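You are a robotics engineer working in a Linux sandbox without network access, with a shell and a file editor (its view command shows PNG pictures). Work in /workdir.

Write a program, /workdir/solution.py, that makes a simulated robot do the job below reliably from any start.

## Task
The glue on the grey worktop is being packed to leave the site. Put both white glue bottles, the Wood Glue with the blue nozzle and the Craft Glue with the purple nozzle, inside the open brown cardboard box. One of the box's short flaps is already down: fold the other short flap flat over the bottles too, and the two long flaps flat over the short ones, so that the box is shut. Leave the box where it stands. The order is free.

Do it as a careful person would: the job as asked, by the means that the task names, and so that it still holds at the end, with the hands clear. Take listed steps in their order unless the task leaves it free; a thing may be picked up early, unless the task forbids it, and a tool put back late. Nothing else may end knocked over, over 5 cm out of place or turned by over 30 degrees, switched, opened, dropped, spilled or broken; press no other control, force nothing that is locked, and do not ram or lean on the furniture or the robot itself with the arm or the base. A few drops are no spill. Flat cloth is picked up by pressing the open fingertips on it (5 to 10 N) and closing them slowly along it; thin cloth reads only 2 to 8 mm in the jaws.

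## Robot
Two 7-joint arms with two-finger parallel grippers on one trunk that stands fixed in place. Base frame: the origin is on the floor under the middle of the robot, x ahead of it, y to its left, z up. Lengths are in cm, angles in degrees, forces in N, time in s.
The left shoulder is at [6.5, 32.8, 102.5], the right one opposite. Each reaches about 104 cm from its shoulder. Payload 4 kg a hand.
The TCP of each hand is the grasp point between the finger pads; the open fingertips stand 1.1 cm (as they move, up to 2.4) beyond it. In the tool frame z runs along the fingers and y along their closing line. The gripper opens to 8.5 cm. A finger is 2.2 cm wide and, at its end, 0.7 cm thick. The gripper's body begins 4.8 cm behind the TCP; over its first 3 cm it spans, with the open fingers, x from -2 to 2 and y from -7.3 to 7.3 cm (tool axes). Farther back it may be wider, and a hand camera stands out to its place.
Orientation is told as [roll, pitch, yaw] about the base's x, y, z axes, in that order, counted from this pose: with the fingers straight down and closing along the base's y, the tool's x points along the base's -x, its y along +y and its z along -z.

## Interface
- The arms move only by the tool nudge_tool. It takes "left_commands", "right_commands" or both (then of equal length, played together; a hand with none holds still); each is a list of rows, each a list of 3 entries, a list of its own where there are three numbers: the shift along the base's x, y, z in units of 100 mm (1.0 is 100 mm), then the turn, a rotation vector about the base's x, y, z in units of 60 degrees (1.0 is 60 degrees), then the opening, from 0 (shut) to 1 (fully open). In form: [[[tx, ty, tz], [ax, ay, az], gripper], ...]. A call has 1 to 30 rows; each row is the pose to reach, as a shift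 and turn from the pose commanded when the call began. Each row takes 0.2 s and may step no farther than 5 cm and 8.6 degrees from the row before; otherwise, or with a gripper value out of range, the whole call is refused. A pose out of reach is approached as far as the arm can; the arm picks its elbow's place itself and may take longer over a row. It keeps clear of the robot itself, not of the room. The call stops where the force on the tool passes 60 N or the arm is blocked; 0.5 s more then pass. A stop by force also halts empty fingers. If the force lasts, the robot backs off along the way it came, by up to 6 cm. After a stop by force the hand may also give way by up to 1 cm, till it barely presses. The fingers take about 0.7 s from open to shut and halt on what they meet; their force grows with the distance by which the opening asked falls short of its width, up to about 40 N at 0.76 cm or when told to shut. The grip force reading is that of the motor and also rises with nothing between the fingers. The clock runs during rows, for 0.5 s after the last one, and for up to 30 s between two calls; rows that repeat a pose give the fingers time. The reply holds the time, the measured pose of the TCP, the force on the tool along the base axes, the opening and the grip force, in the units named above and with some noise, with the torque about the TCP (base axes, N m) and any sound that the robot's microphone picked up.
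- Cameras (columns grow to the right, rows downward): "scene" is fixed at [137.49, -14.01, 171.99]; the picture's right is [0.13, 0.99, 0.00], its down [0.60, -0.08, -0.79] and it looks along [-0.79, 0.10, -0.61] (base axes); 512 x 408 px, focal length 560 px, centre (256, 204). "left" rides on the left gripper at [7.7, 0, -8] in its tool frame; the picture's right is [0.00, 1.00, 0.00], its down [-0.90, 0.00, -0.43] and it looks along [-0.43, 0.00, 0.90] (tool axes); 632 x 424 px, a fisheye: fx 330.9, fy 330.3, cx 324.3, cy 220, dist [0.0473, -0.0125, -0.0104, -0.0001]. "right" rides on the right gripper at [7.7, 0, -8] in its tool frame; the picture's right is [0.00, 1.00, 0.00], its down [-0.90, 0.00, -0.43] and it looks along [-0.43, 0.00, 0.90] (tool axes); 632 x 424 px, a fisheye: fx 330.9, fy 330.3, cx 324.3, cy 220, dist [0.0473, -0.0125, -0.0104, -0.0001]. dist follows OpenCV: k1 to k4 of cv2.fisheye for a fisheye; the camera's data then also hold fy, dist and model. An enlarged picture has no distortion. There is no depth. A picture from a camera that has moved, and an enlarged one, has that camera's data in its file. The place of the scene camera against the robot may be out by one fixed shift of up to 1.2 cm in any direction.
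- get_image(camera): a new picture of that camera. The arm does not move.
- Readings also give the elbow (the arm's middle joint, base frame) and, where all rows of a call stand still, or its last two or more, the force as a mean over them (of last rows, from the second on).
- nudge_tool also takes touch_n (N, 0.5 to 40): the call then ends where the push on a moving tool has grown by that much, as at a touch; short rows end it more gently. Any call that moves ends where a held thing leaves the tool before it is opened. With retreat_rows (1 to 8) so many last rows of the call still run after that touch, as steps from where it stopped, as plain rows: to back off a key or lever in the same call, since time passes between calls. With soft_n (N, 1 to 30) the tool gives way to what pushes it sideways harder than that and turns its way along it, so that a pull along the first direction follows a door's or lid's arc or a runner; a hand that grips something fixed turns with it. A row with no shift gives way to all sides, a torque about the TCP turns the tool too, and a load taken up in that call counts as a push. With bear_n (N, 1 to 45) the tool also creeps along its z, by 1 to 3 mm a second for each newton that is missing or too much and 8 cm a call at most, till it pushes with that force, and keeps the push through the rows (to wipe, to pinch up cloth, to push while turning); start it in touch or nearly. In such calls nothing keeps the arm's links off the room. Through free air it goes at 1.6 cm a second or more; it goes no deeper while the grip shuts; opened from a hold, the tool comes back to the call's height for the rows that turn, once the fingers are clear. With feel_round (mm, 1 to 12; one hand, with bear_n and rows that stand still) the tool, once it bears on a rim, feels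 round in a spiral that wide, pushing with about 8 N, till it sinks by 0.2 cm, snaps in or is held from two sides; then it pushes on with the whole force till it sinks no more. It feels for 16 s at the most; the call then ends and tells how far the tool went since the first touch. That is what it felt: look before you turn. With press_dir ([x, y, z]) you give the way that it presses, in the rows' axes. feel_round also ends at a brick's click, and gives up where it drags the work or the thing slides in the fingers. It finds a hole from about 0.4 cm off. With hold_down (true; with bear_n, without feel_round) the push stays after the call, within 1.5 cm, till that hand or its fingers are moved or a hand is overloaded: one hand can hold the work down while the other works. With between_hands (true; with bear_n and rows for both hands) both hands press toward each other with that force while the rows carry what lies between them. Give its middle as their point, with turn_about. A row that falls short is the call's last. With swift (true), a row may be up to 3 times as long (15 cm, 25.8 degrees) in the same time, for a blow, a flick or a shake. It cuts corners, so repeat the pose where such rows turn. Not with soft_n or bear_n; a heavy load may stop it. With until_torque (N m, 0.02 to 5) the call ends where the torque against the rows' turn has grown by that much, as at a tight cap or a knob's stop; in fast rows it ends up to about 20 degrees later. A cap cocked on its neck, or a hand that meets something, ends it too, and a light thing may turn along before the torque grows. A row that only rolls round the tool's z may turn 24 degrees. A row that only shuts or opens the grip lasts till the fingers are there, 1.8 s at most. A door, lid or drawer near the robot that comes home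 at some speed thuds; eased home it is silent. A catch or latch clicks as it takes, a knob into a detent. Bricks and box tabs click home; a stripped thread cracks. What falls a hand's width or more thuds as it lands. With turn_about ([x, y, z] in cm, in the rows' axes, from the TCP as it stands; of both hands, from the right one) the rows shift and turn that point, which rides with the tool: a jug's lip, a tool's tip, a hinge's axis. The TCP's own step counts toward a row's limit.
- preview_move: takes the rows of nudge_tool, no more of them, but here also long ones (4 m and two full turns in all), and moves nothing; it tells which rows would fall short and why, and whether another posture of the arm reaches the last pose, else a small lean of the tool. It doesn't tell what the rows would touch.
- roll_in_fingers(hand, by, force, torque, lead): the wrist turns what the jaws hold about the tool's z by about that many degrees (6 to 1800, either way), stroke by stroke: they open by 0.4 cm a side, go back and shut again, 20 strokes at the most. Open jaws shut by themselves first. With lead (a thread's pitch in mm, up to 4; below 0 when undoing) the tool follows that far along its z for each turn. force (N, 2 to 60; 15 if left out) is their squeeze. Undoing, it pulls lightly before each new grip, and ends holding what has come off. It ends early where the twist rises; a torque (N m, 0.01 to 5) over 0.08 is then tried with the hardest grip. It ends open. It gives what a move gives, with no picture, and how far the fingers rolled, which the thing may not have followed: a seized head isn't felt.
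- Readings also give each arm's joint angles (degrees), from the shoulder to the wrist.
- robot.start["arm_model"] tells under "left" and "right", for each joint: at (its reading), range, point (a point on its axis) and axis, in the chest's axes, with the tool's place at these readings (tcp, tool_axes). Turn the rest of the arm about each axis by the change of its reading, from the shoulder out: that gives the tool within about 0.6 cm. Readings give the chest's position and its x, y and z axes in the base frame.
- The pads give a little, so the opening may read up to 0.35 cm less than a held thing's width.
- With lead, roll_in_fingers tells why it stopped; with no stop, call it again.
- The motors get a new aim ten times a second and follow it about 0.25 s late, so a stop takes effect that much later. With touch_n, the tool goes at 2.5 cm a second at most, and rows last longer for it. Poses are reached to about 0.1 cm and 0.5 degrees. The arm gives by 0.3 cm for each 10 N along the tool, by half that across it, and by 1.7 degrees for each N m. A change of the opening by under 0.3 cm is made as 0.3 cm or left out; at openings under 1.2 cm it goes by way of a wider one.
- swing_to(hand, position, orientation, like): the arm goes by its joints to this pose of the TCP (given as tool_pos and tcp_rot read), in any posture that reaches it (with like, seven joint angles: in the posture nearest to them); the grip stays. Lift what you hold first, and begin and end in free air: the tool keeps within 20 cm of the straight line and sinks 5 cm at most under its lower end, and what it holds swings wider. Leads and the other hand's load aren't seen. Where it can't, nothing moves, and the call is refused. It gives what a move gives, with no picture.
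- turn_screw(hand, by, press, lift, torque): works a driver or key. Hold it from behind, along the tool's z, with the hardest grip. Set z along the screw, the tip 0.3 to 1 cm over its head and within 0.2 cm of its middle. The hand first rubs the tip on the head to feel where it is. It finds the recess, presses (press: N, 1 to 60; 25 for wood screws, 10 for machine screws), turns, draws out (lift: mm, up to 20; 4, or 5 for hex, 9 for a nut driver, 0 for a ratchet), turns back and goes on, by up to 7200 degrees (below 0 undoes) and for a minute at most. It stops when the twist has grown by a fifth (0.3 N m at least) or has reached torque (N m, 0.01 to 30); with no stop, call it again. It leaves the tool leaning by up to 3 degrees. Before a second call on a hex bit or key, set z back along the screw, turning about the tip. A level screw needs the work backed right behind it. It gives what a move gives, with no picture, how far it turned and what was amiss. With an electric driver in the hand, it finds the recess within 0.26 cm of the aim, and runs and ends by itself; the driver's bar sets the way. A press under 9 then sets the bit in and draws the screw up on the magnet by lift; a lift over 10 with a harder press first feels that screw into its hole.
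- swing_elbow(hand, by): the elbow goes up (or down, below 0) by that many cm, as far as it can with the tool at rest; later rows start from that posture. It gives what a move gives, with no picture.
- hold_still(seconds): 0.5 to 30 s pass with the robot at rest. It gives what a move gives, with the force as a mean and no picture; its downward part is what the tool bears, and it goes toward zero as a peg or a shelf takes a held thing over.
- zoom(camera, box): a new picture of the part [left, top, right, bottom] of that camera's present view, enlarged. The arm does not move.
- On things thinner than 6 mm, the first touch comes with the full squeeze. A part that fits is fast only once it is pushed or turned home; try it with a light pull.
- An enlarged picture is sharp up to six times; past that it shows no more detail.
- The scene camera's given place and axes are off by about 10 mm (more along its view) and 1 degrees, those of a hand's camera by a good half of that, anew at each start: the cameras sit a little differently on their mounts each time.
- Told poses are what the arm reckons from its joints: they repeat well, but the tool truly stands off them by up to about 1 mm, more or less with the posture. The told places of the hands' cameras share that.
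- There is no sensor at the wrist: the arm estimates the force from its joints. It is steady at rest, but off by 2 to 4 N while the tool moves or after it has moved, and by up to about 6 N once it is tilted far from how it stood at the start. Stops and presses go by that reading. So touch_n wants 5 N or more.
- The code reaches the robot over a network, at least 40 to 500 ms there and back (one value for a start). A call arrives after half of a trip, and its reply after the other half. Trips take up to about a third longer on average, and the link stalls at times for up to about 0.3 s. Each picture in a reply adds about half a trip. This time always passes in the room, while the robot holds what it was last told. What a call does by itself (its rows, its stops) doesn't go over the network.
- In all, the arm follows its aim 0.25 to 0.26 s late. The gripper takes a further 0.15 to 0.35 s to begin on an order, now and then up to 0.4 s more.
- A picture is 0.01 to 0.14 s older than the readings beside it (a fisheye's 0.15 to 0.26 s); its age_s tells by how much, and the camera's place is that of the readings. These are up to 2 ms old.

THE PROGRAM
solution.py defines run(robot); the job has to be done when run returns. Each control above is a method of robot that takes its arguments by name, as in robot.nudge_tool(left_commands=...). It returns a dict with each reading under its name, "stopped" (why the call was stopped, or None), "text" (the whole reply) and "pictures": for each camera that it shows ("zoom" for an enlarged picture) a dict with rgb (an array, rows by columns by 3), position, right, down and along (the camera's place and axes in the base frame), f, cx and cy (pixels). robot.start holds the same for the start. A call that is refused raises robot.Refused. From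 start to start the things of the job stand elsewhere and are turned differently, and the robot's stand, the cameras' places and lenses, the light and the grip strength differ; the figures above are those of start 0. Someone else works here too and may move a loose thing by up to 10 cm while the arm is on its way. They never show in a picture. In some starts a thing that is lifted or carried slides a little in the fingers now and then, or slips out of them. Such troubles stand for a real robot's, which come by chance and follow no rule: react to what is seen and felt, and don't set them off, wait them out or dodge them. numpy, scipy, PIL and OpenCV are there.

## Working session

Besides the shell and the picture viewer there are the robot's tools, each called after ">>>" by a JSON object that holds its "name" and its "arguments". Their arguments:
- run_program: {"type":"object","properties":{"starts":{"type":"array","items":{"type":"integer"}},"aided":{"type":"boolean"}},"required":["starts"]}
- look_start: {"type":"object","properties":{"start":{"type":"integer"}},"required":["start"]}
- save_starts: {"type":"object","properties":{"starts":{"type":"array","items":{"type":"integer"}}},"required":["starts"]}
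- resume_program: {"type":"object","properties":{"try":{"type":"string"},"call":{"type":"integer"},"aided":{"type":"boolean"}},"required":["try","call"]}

Start 0 reads:
time_s: 0.0
left_tool_pos: [37.37, 33.62, 112.89]
left_tcp_rot: [0.1, 0.0, 0.1]
left_contact_force: [0.0, 0.0, 0.0]
left_wrist_torque: [0.0, 0.0, 0.0]
left_gripper_width: 8.53
left_gripper_force: 0.1
left_joint angles: [110.4, -34.9, 65.4, 92.8, 32.1, 101.4, 137.3]
left_elbow: [15.09, 54.82, 137.3]
right_tool_pos: [37.38, -33.54, 112.92]
right_tcp_rot: [0.0, 0.0, 0.0]
right_contact_force: [0.0, 0.0, 0.0]
right_wrist_torque: [0.0, 0.0, 0.0]
right_gripper_width: 8.53
right_gripper_force: 0.1
right_joint angles: [-70.3, 25.2, -101.6, 89.8, 24.8, 95.1, 149.8]
right_elbow: [10.6, -49.8, 140.78]
chest position: [0.01, 0.0, 102.47]
chest axes: [[1.0, 0.0, 0.0], [0.0, 1.0, 0.0], [0.0, 0.0, 1.0]]
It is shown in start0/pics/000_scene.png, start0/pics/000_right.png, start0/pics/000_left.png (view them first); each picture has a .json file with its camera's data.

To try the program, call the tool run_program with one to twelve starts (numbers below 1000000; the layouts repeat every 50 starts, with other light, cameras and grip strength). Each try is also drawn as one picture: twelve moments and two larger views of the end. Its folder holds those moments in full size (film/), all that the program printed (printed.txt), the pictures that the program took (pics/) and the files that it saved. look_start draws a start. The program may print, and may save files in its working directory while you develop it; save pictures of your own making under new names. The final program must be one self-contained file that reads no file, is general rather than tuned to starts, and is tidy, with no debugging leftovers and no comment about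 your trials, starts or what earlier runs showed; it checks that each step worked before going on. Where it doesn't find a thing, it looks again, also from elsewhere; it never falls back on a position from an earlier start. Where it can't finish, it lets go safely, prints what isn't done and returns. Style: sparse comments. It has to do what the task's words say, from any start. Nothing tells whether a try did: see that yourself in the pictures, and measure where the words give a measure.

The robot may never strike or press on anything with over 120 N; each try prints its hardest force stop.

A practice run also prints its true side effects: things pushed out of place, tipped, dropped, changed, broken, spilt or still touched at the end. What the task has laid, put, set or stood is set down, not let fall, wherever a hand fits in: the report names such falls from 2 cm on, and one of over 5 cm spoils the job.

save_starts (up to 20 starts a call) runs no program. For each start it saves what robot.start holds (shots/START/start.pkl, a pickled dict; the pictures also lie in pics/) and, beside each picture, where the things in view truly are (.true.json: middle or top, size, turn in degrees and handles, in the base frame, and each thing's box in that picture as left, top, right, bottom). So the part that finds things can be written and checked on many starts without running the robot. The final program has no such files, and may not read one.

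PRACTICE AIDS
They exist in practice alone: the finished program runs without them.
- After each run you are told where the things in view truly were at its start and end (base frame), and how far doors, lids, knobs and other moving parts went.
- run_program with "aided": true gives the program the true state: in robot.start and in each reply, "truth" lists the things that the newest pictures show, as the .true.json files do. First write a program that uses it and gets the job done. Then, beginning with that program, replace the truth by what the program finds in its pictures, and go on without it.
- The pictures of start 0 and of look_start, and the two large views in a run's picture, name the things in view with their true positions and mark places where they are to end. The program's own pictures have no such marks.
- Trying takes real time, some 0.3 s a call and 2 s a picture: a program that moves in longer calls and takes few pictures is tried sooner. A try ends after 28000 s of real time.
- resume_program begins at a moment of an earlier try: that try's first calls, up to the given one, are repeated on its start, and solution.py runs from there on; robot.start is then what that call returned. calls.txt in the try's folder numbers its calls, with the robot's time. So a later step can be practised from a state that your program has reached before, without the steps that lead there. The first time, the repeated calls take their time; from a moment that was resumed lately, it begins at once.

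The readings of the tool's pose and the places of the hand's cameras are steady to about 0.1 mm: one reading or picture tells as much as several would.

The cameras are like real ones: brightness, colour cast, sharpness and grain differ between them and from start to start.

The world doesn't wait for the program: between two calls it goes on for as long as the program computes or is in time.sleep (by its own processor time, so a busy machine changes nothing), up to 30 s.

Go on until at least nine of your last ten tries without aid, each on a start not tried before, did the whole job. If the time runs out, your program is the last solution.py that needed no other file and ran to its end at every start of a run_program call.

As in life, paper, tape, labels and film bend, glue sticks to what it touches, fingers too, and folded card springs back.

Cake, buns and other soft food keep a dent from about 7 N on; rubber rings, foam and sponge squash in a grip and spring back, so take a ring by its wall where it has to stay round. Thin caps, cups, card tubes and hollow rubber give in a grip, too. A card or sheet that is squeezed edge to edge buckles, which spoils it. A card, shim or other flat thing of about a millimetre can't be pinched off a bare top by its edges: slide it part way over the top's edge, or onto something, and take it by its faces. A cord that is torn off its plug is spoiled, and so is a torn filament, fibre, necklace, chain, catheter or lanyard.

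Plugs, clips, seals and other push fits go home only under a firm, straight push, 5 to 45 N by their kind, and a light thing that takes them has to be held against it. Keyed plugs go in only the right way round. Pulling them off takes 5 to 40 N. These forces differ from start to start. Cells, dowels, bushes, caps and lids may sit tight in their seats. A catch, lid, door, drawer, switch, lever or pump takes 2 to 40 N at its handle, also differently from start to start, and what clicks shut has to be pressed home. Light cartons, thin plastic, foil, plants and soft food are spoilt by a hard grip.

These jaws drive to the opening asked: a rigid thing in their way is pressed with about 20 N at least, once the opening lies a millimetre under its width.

```bash
cd /workdir; ls -laR . | head -50; cat start0/pics/*.json; nproc; free -g; python3 -V
```

```text
.:
total 16
drwxr-xr-x  4 agent agent 4096 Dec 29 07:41 .
drwxr-xr-x 22 root  root  4096 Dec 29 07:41 ..
drwxr-xr-x  2 agent agent 4096 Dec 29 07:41 pics
drwxr-xr-x  3 agent agent 4096 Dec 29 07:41 start0

./pics:
total 8
drwxr-xr-x 2 agent agent 4096 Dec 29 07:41 .
drwxr-xr-x 4 agent agent 4096 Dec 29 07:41 ..

./start0:
total 12
drwxr-xr-x 3 agent agent 4096 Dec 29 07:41 .
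drwxr-xr-x 4 agent agent 4096 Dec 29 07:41 ..
drwxr-xr-x 2 agent agent 4096 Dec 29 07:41 pics

./start0/pics:
total 1048
drwxr-xr-x 2 agent agent   4096 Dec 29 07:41 .
drwxr-xr-x 3 agent agent   4096 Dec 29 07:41 ..
-rw-r--r-- 1 agent agent    270 Jan  1  1970 000_left.json
-rw-r--r-- 1 agent agent 348804 Jan  1  1970 000_left.png
-rw-r--r-- 1 agent agent    274 Jan  1  1970 000_right.json
-rw-r--r-- 1 agent agent 345956 Jan  1  1970 000_right.png
-rw-r--r-- 1 agent agent    196 Jan  1  1970 000_scene.json
-rw-r--r-- 1 agent agent 349280 Jan  1  1970 000_scene.png
{"position": [29.67, 33.61, 120.92], "right": [-0.002, 1.0, 0.0006], "down": [0.9028, 0.0015, 0.4301], "along": [0.4301, 0.0013, -0.9028], "f": 330.9, "cx": 324.3, "cy": 220.0, "fy": 330.3, "dist": [0.0473, -0.0125, -0.0104, -0.0001], "model": "fisheye", "age_s": 0.204}{"position": [29.58, -33.54, 121.01], "right": [0.0011, 1.0, -0.0004], "down": [0.9025, -0.0008, 0.4309], "along": [0.4309, -0.0008, -0.9025], "f": 330.9, "cx": 324.3, "cy": 220.0, "fy": 330.3, "dist": [0.0473, -0.0125, -0.0104, -0.0001], "model": "fisheye", "age_s": 0.227}{"position": [137.49, -14.01, 171.99], "right": [0.1313, 0.9913, 0.0], "down": [0.6048, -0.0801, -0.7923], "along": [-0.7855, 0.104, -0.6101], "f": 560.5, "cx": 256.0, "cy": 204.0, "age_s": 0.125}2
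               total        used        free      shared  buff/cache   available
Mem:               3           0           3           0           0           3
Swap:              0           0           0
Python 3.13.15
```

View /workdir/start0/pics/000_scene.png

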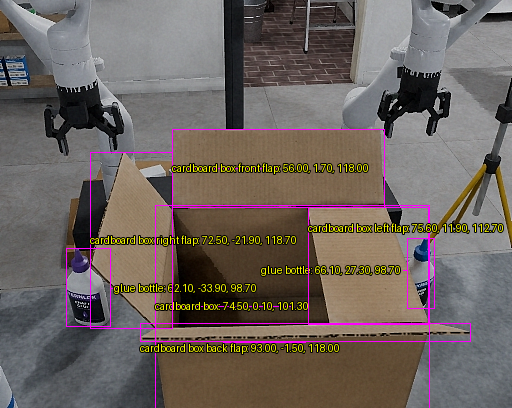

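View /workdir/start0/pics/000_left.png

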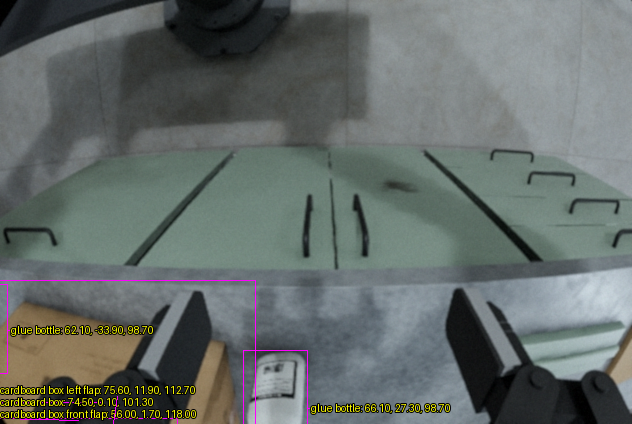

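View /workdir/start0/pics/000_right.png

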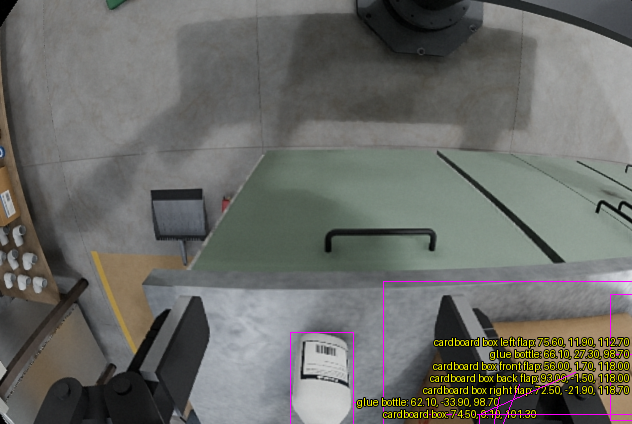

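>>> {"name": "save_starts", "arguments": {"starts": [0,1,2,3,4,5,6,7,8,9,10,11,12,13,14,15,16,17,18,19]}}

```text
shots/0: start.pkl, pics/000_scene.true.json, pics/000_right.true.json, pics/000_left.true.json
shots/1: start.pkl, pics/000_scene.true.json, pics/000_right.true.json, pics/000_left.true.json
shots/2: start.pkl, pics/000_scene.true.json, pics/000_right.true.json, pics/000_left.true.json
shots/3: start.pkl, pics/000_scene.true.json, pics/000_right.true.json, pics/000_left.true.json
shots/4: start.pkl, pics/000_scene.true.json, pics/000_right.true.json, pics/000_left.true.json
shots/5: start.pkl, pics/000_scene.true.json, pics/000_right.true.json, pics/000_left.true.json
shots/6: start.pkl, pics/000_scene.true.json, pics/000_right.true.json, pics/000_left.true.json
shots/7: start.pkl, pics/000_scene.true.json, pics/000_right.true.json, pics/000_left.true.json
shots/8: start.pkl, pics/000_scene.true.json, pics/000_right.true.json, pics/000_left.true.json
shots/9: start.pkl, pics/000_scene.true.json, pics/000_right.true.json, pics/000_left.true.json
shots/10: start.pkl, pics/000_scene.true.json, pics/000_right.true.json, pics/000_left.true.json
shots/11: start.pkl, pics/000_scene.true.json, pics/000_right.true.json, pics/000_left.true.json
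shots/12: start.pkl, pics/000_scene.true.json, pics/000_right.true.json, pics/000_left.true.json
shots/13: start.pkl, pics/000_scene.true.json, pics/000_right.true.json, pics/000_left.true.json
shots/14: start.pkl, pics/000_scene.true.json, pics/000_right.true.json, pics/000_left.true.json
shots/15: start.pkl, pics/000_scene.true.json, pics/000_right.true.json, pics/000_left.true.json
shots/16: start.pkl, pics/000_scene.true.json, pics/000_right.true.json, pics/000_left.true.json
shots/17: start.pkl, pics/000_scene.true.json, pics/000_right.true.json, pics/000_left.true.json
shots/18: start.pkl, pics/000_scene.true.json, pics/000_right.true.json, pics/000_left.true.json
shots/19: start.pkl, pics/000_scene.true.json, pics/000_right.true.json, pics/000_left.true.json
```

```bash
cd /workdir; ls shots/0 shots/0/pics; cat shots/0/pics/000_scene.true.json; python3 -c "
import pickle
s=pickle.load(open('shots/0/start.pkl','rb'))
for k,v in s.items():
    if k=='pictures':
        for c,p in v.items(): print(c,{a:(b.shape if a=='rgb' else b) for a,b in p.items()})
    else: print(k,repr(v))
"; pip list 2>/dev/null
```

```text
shots/0:
pics
start.pkl

shots/0/pics:
000_left.json
000_left.png
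000_left.true.json
000_right.json
000_right.png
000_right.true.json
000_scene.json
000_scene.png
000_scene.true.json
{"time_s": 0.0, "things": [{"name": "glue bottle", "centre": [66.1, 27.3, 98.7], "size": [6.6, 4.2, 17.5], "yaw": 105.0, "tilt": 0, "foot_top_z": [90.0, 107.5], "box": [407, 238, 434, 308]}, {"name": "cardboard box", "centre": [74.5, 0.1, 101.3], "size": [37.8, 27.8, 22.7], "yaw": -95.0, "tilt": 0, "foot_top_z": [90.0, 112.7], "box": [155, 205, 429, 408]}, {"name": "glue bottle", "centre": [62.1, -33.9, 98.7], "size": [6.6, 4.2, 17.5], "yaw": 72.0, "tilt": 0, "foot_top_z": [90.0, 107.5], "box": [66, 248, 110, 326]}, {"name": "cardboard box right flap", "centre": [72.5, -21.9, 118.7], "handles": [[72.3, -25.1, 124.1]], "moves": "turns", "axis": [1.0, -0.09, 0.0], "pivot": [72.8, -18.5, 112.7], "now": 30.1, "shut_open": [-90.0, 60.0], "box": [90, 152, 172, 328]}, {"name": "cardboard box back flap", "centre": [93.0, -1.5, 118.0], "handles": [[97.3, -1.9, 122.4]], "moves": "turns", "axis": [0.09, 1.0, 0.0], "pivot": [88.1, -1.1, 113.2], "now": 45.2, "shut_open": [-90.0, 60.0], "box": [140, 323, 470, 341]}, {"name": "cardboard box front flap", "centre": [56.0, 1.7, 118.0], "handles": [[51.7, 2.1, 122.4]], "moves": "turns", "axis": [-0.09, -1.0, 0.0], "pivot": [60.9, 1.3, 113.2], "now": 45.2, "shut_open": [-90.0, 60.0], "box": [172, 129, 384, 207]}, {"name": "cardboard box left flap", "centre": [75.6, 11.9, 112.7], "handles": [[75.0, 5.7, 112.7]], "moves": "turns", "axis": [-1.0, 0.09, 0.0], "pivot": [76.2, 18.7, 112.7], "now": -90.0, "shut_open": [-90.0, 60.0], "box": [308, 207, 428, 324]}]}stopped None
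text 'time_s: 0.0\nleft_tool_pos: [37.37, 33.62, 112.89]\nleft_tcp_rot: [0.1, 0.0, 0.1]\nleft_contact_force: [0.0, 0.0, 0.0]\nleft_wrist_torque: [0.0, 0.0, 0.0]\nleft_gripper_width: 8.53\nleft_gripper_force: 0.1\nleft_joint angles: [110.4, -34.9, 65.4, 92.8, 32.1, 101.4, 137.3]\nleft_elbow: [15.09, 54.82, 137.3]\nright_tool_pos: [37.38, -33.54, 112.92]\nright_tcp_rot: [0.0, 0.0, 0.0]\nright_contact_force: [0.0, 0.0, 0.0]\nright_wrist_torque: [0.0, 0.0, 0.0]\nright_gripper_width: 8.53\nright_gripper_force: 0.1\nright_joint angles: [-70.3, 25.2, -101.6, 89.8, 24.8, 95.1, 149.8]\nright_elbow: [10.6, -49.8, 140.78]\nchest position: [0.01, 0.0, 102.47]\nchest axes: [[1.0, 0.0, 0.0], [0.0, 1.0, 0.0], [0.0, 0.0, 1.0]]'
time_s 0.0
left_tool_pos [37.37, 33.62, 112.89]
left_tcp_rot [0.1, 0.0, 0.1]
left_contact_force [0.0, 0.0, 0.0]
left_wrist_torque [0.0, 0.0, 0.0]
left_gripper_width 8.53
left_gripper_force 0.1
left_joint angles [110.4, -34.9, 65.4, 92.8, 32.1, 101.4, 137.3]
left_elbow [15.09, 54.82, 137.3]
right_tool_pos [37.38, -33.54, 112.92]
right_tcp_rot [0.0, 0.0, 0.0]
right_contact_force [0.0, 0.0, 0.0]
right_wrist_torque [0.0, 0.0, 0.0]
right_gripper_width 8.53
right_gripper_force 0.1
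right_joint angles [-70.3, 25.2, -101.6, 89.8, 24.8, 95.1, 149.8]
right_elbow [10.6, -49.8, 140.78]
chest position [0.01, 0.0, 102.47]
chest axes [[1.0, 0.0, 0.0], [0.0, 1.0, 0.0], [0.0, 0.0, 1.0]]
scene {'position': array([137.49, -14.01, 171.99]), 'right': array([0.1313, 0.9913, 0.    ]), 'down': array([ 0.6048, -0.0801, -0.7923]), 'along': array([-0.7855,  0.104 , -0.6101]), 'f': 560.5, 'cx': 256.0, 'cy': 204.0, 'age_s': 0.125, 'rgb': (408, 512, 3)}
right {'position': array([ 29.58, -33.54, 121.01]), 'right': array([ 1.1e-03,  1.0e+00, -4.0e-04]), 'down': array([ 9.025e-01, -8.000e-04,  4.309e-01]), 'along': array([ 4.309e-01, -8.000e-04, -9.025e-01]), 'f': 330.9, 'cx': 324.3, 'cy': 220.0, 'fy': 330.3, 'dist': array([ 0.0473, -0.0125, -0.0104, -0.0001]), 'model': 'fisheye', 'age_s': 0.227, 'rgb': (424, 632, 3)}
left {'position': array([ 29.67,  33.61, 120.92]), 'right': array([-2.e-03,  1.e+00,  6.e-04]), 'down': array([0.9028, 0.0015, 0.4301]), 'along': array([ 0.4301,  0.0013, -0.9028]), 'f': 330.9, 'cx': 324.3, 'cy': 220.0, 'fy': 330.3, 'dist': array([ 0.0473, -0.0125, -0.0104, -0.0001]), 'model': 'fisheye', 'age_s': 0.204, 'rgb': (424, 632, 3)}
arm_model {'left': {'at': [110.44, -34.94, 65.42, 92.84, 32.13, 101.44, 137.33], 'range': [[-175.0, 175.0], [-126.0, 126.0], [-175.0, 175.0], [2.0, 145.0], [-175.0, 175.0], [-117.0, 117.0], [-175.0, 175.0]], 'point': [[6.0, 33.0, -12.84], [6.5, 32.81, 0.0], [11.31, 43.88, 17.25], [15.1, 54.81, 34.83], [29.74, 40.64, 39.27], [37.38, 33.61, 41.36], [37.36, 33.61, 24.62]], 'axis': [[0.0, 0.0, -1.0], [0.937, -0.3493, 0.0], [0.2, 0.5366, 0.8198], [0.6502, 0.5532, -0.5208], [0.7222, -0.663, 0.1974], [0.6762, 0.7368, 0.0007], [-0.0003, 0.0012, -1.0]], 'slides': [False, False, False, False, False, False, False], 'tcp': [37.36, 33.63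, 10.41], 'tool_axes': [[-1.0, -0.0023, 0.0003], [-0.0023, 1.0, 0.0012], [-0.0003, 0.0012, -1.0]]}, 'right': {'at': [-70.31, 25.24, -101.65, 89.8, 24.78, 95.11, 149.79], 'range': [[-175.0, 175.0], [-126.0, 126.0], [-175.0, 175.0], [2.0, 145.0], [-175.0, 175.0], [-117.0, 117.0], [-175.0, 175.0]], 'point': [[6.0, -33.0, -12.84], [5.49, -33.18, 0.0], [7.92, -41.84, 19.03], [10.63, -49.8, 38.32], [28.26, -38.88, 40.45], [37.38, -33.57, 41.4], [37.37, -33.54, 24.65]], 'axis': [[0.0, 0.0, 1.0], [0.9415, 0.3369, 0.0], [-0.1437, 0.4015, -0.9045], [-0.4885, 0.7661, 0.4177], [-0.8611, -0.5005, -0.0893], [-0.5025, 0.8646, 0.0002], [-0.0001, -0.0003, 1.0]], 'slides': [False, False, False, False, False, False, False], 'tcp': [37.37, -33.54, 10.45], 'tool_axes': [[-1.0, 0.0007, -0.0001], [0.0007, 1.0, 0.0003], [0.0001, 0.0003, -1.0]]}}
```

```bash
cd /workdir; python3 -c "
from PIL import Image
ims=[Image.open(f'shots/{i}/pics/000_scene.png') for i in range(20)]
for k in range(2):
    W=Image.new('RGB',(512*4,408*3))
    for j,im in enumerate(ims[k*10:k*10+10]):
        W.paste(im,((j%4)*512,(j//4)*408))
    W.save(f'/tmp/m{k}.png')
"
```

```text
(no output)
```

View /tmp/m0.png

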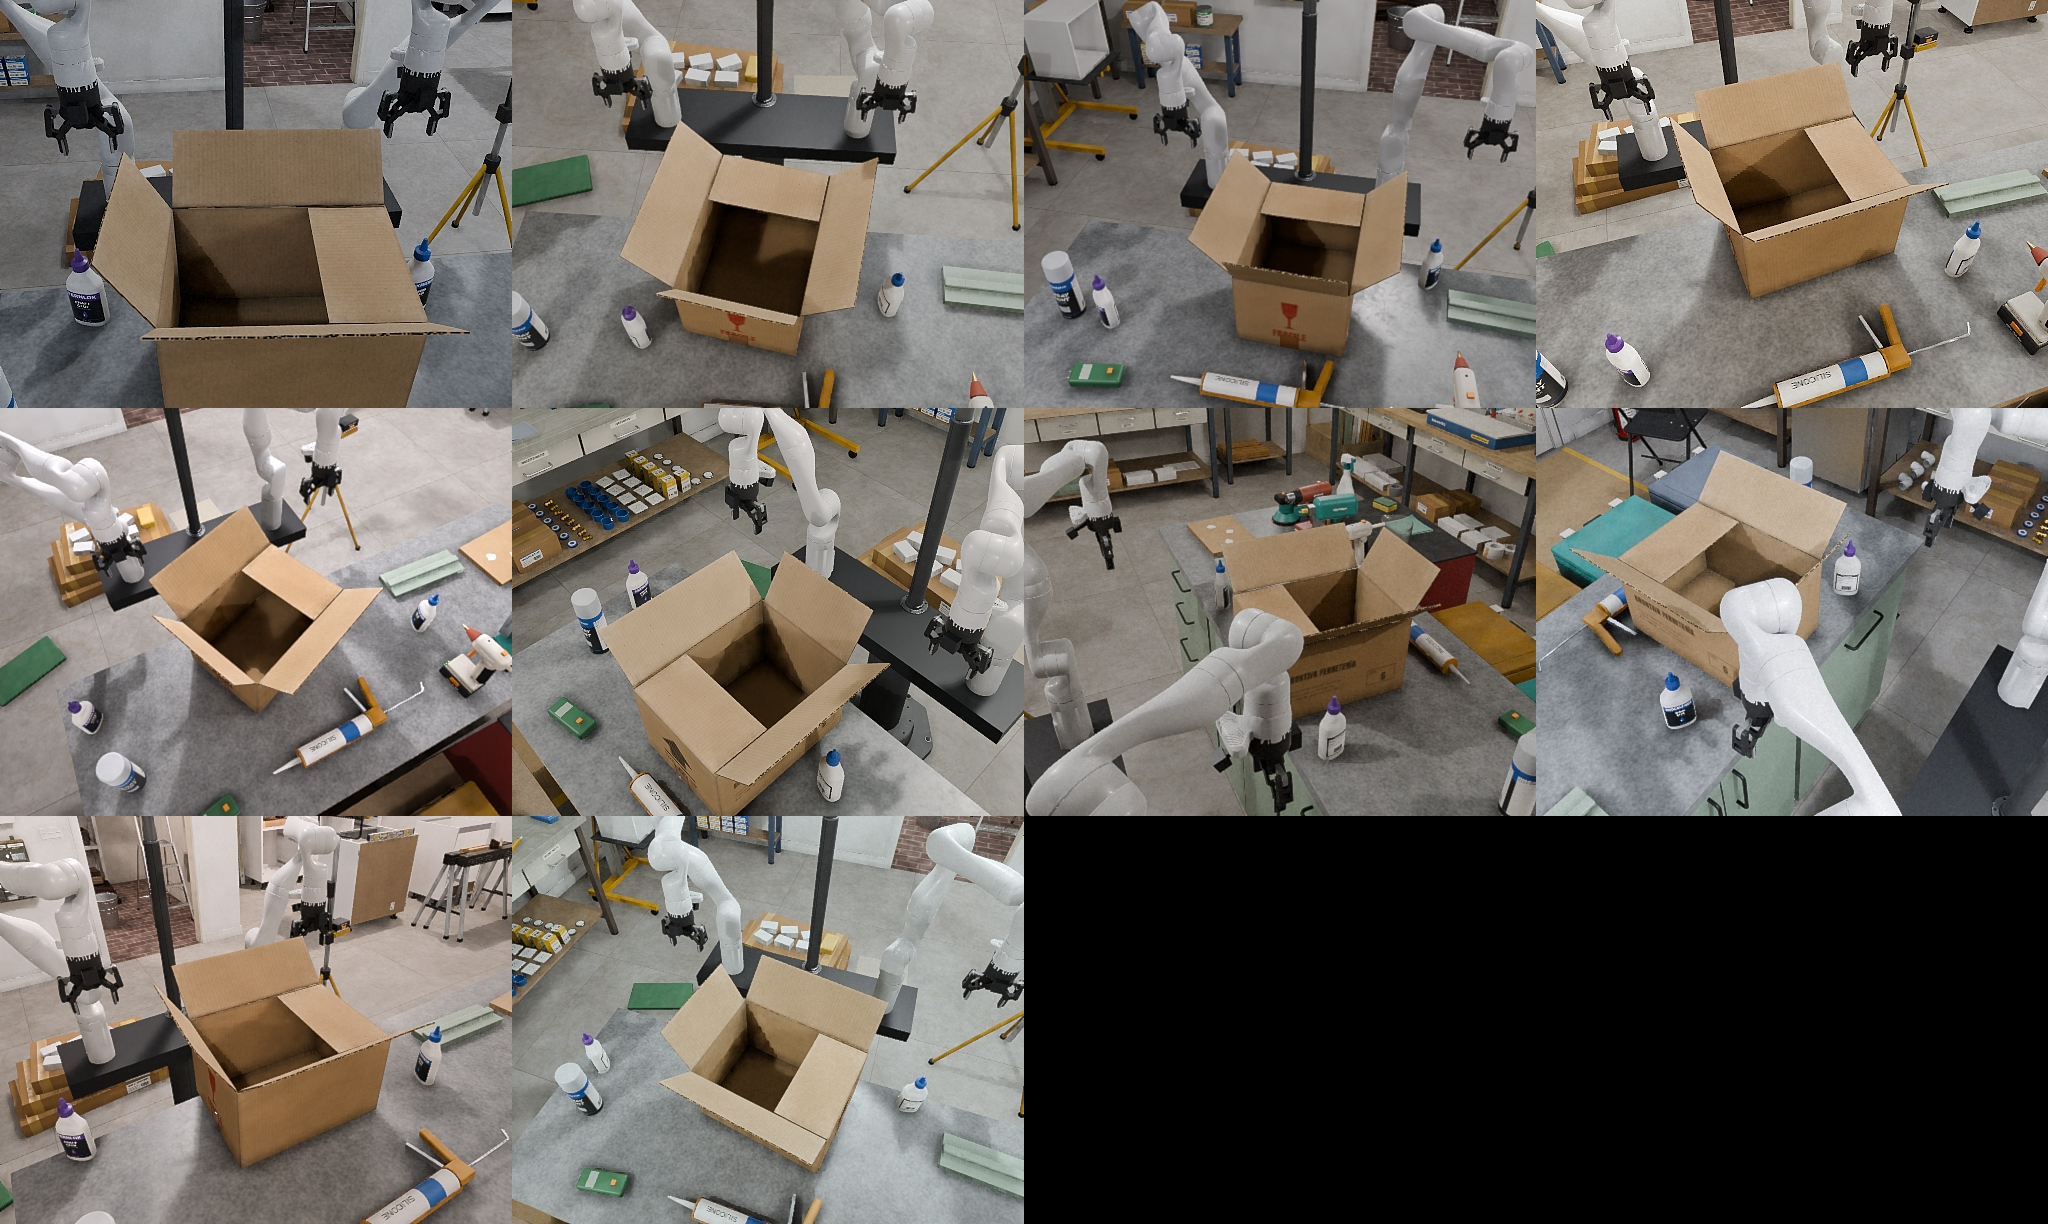

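View /tmp/m1.png

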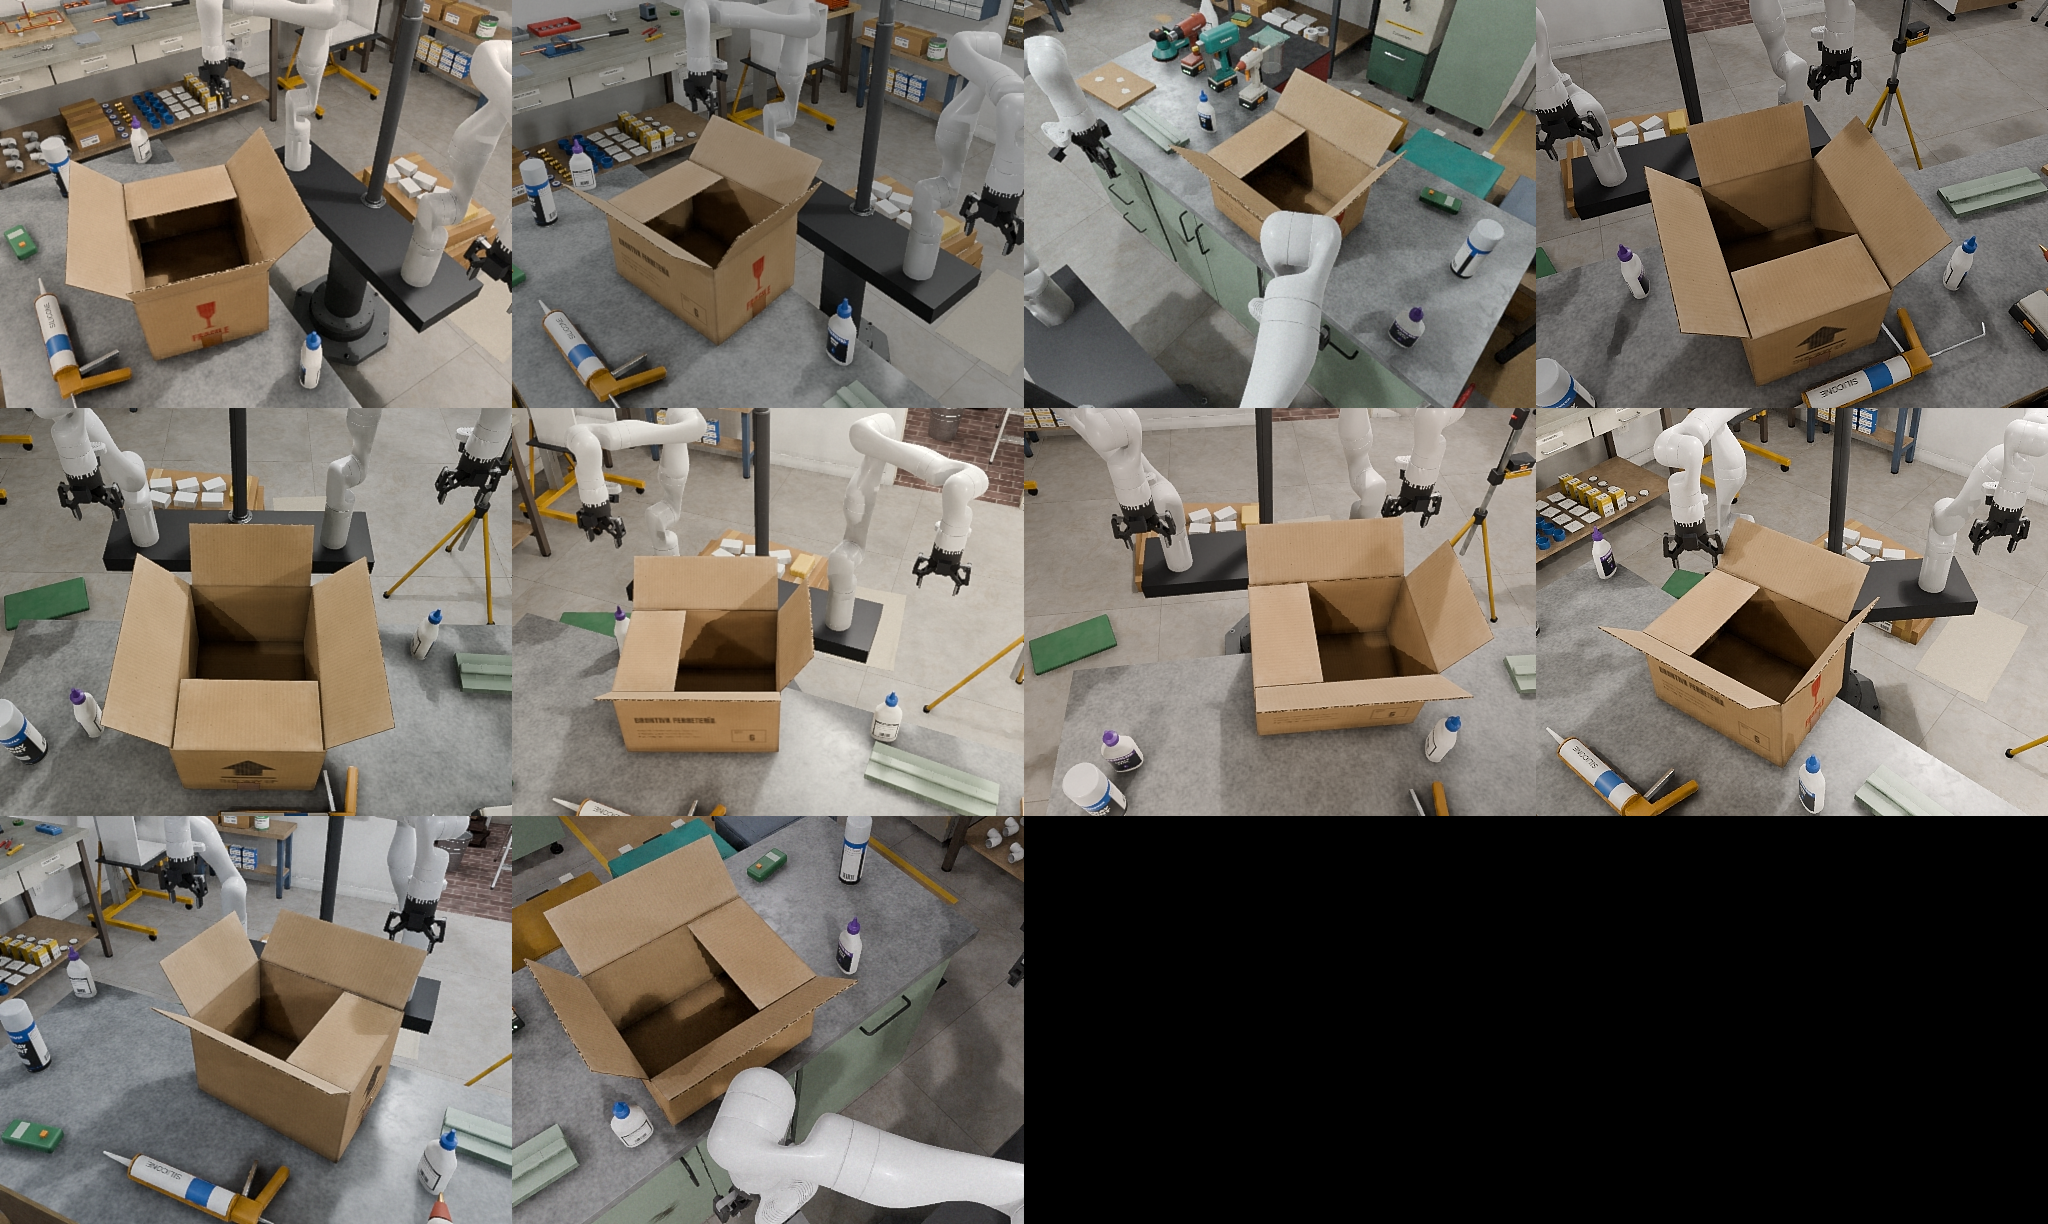

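>>> {"name": "save_starts", "arguments": {"starts": [20,21,22,23,24,25,26,27,28,29]}}

```text
shots/20: start.pkl, pics/000_scene.true.json, pics/000_right.true.json, pics/000_left.true.json
shots/21: start.pkl, pics/000_scene.true.json, pics/000_right.true.json, pics/000_left.true.json
shots/22: start.pkl, pics/000_scene.true.json, pics/000_right.true.json, pics/000_left.true.json
shots/23: start.pkl, pics/000_scene.true.json, pics/000_right.true.json, pics/000_left.true.json
shots/24: start.pkl, pics/000_scene.true.json, pics/000_right.true.json, pics/000_left.true.json
shots/25: start.pkl, pics/000_scene.true.json, pics/000_right.true.json, pics/000_left.true.json
shots/26: start.pkl, pics/000_scene.true.json, pics/000_right.true.json, pics/000_left.true.json
shots/27: start.pkl, pics/000_scene.true.json, pics/000_right.true.json, pics/000_left.true.json
shots/28: start.pkl, pics/000_scene.true.json, pics/000_right.true.json, pics/000_left.true.json
shots/29: start.pkl, pics/000_scene.true.json, pics/000_right.true.json, pics/000_left.true.json
```

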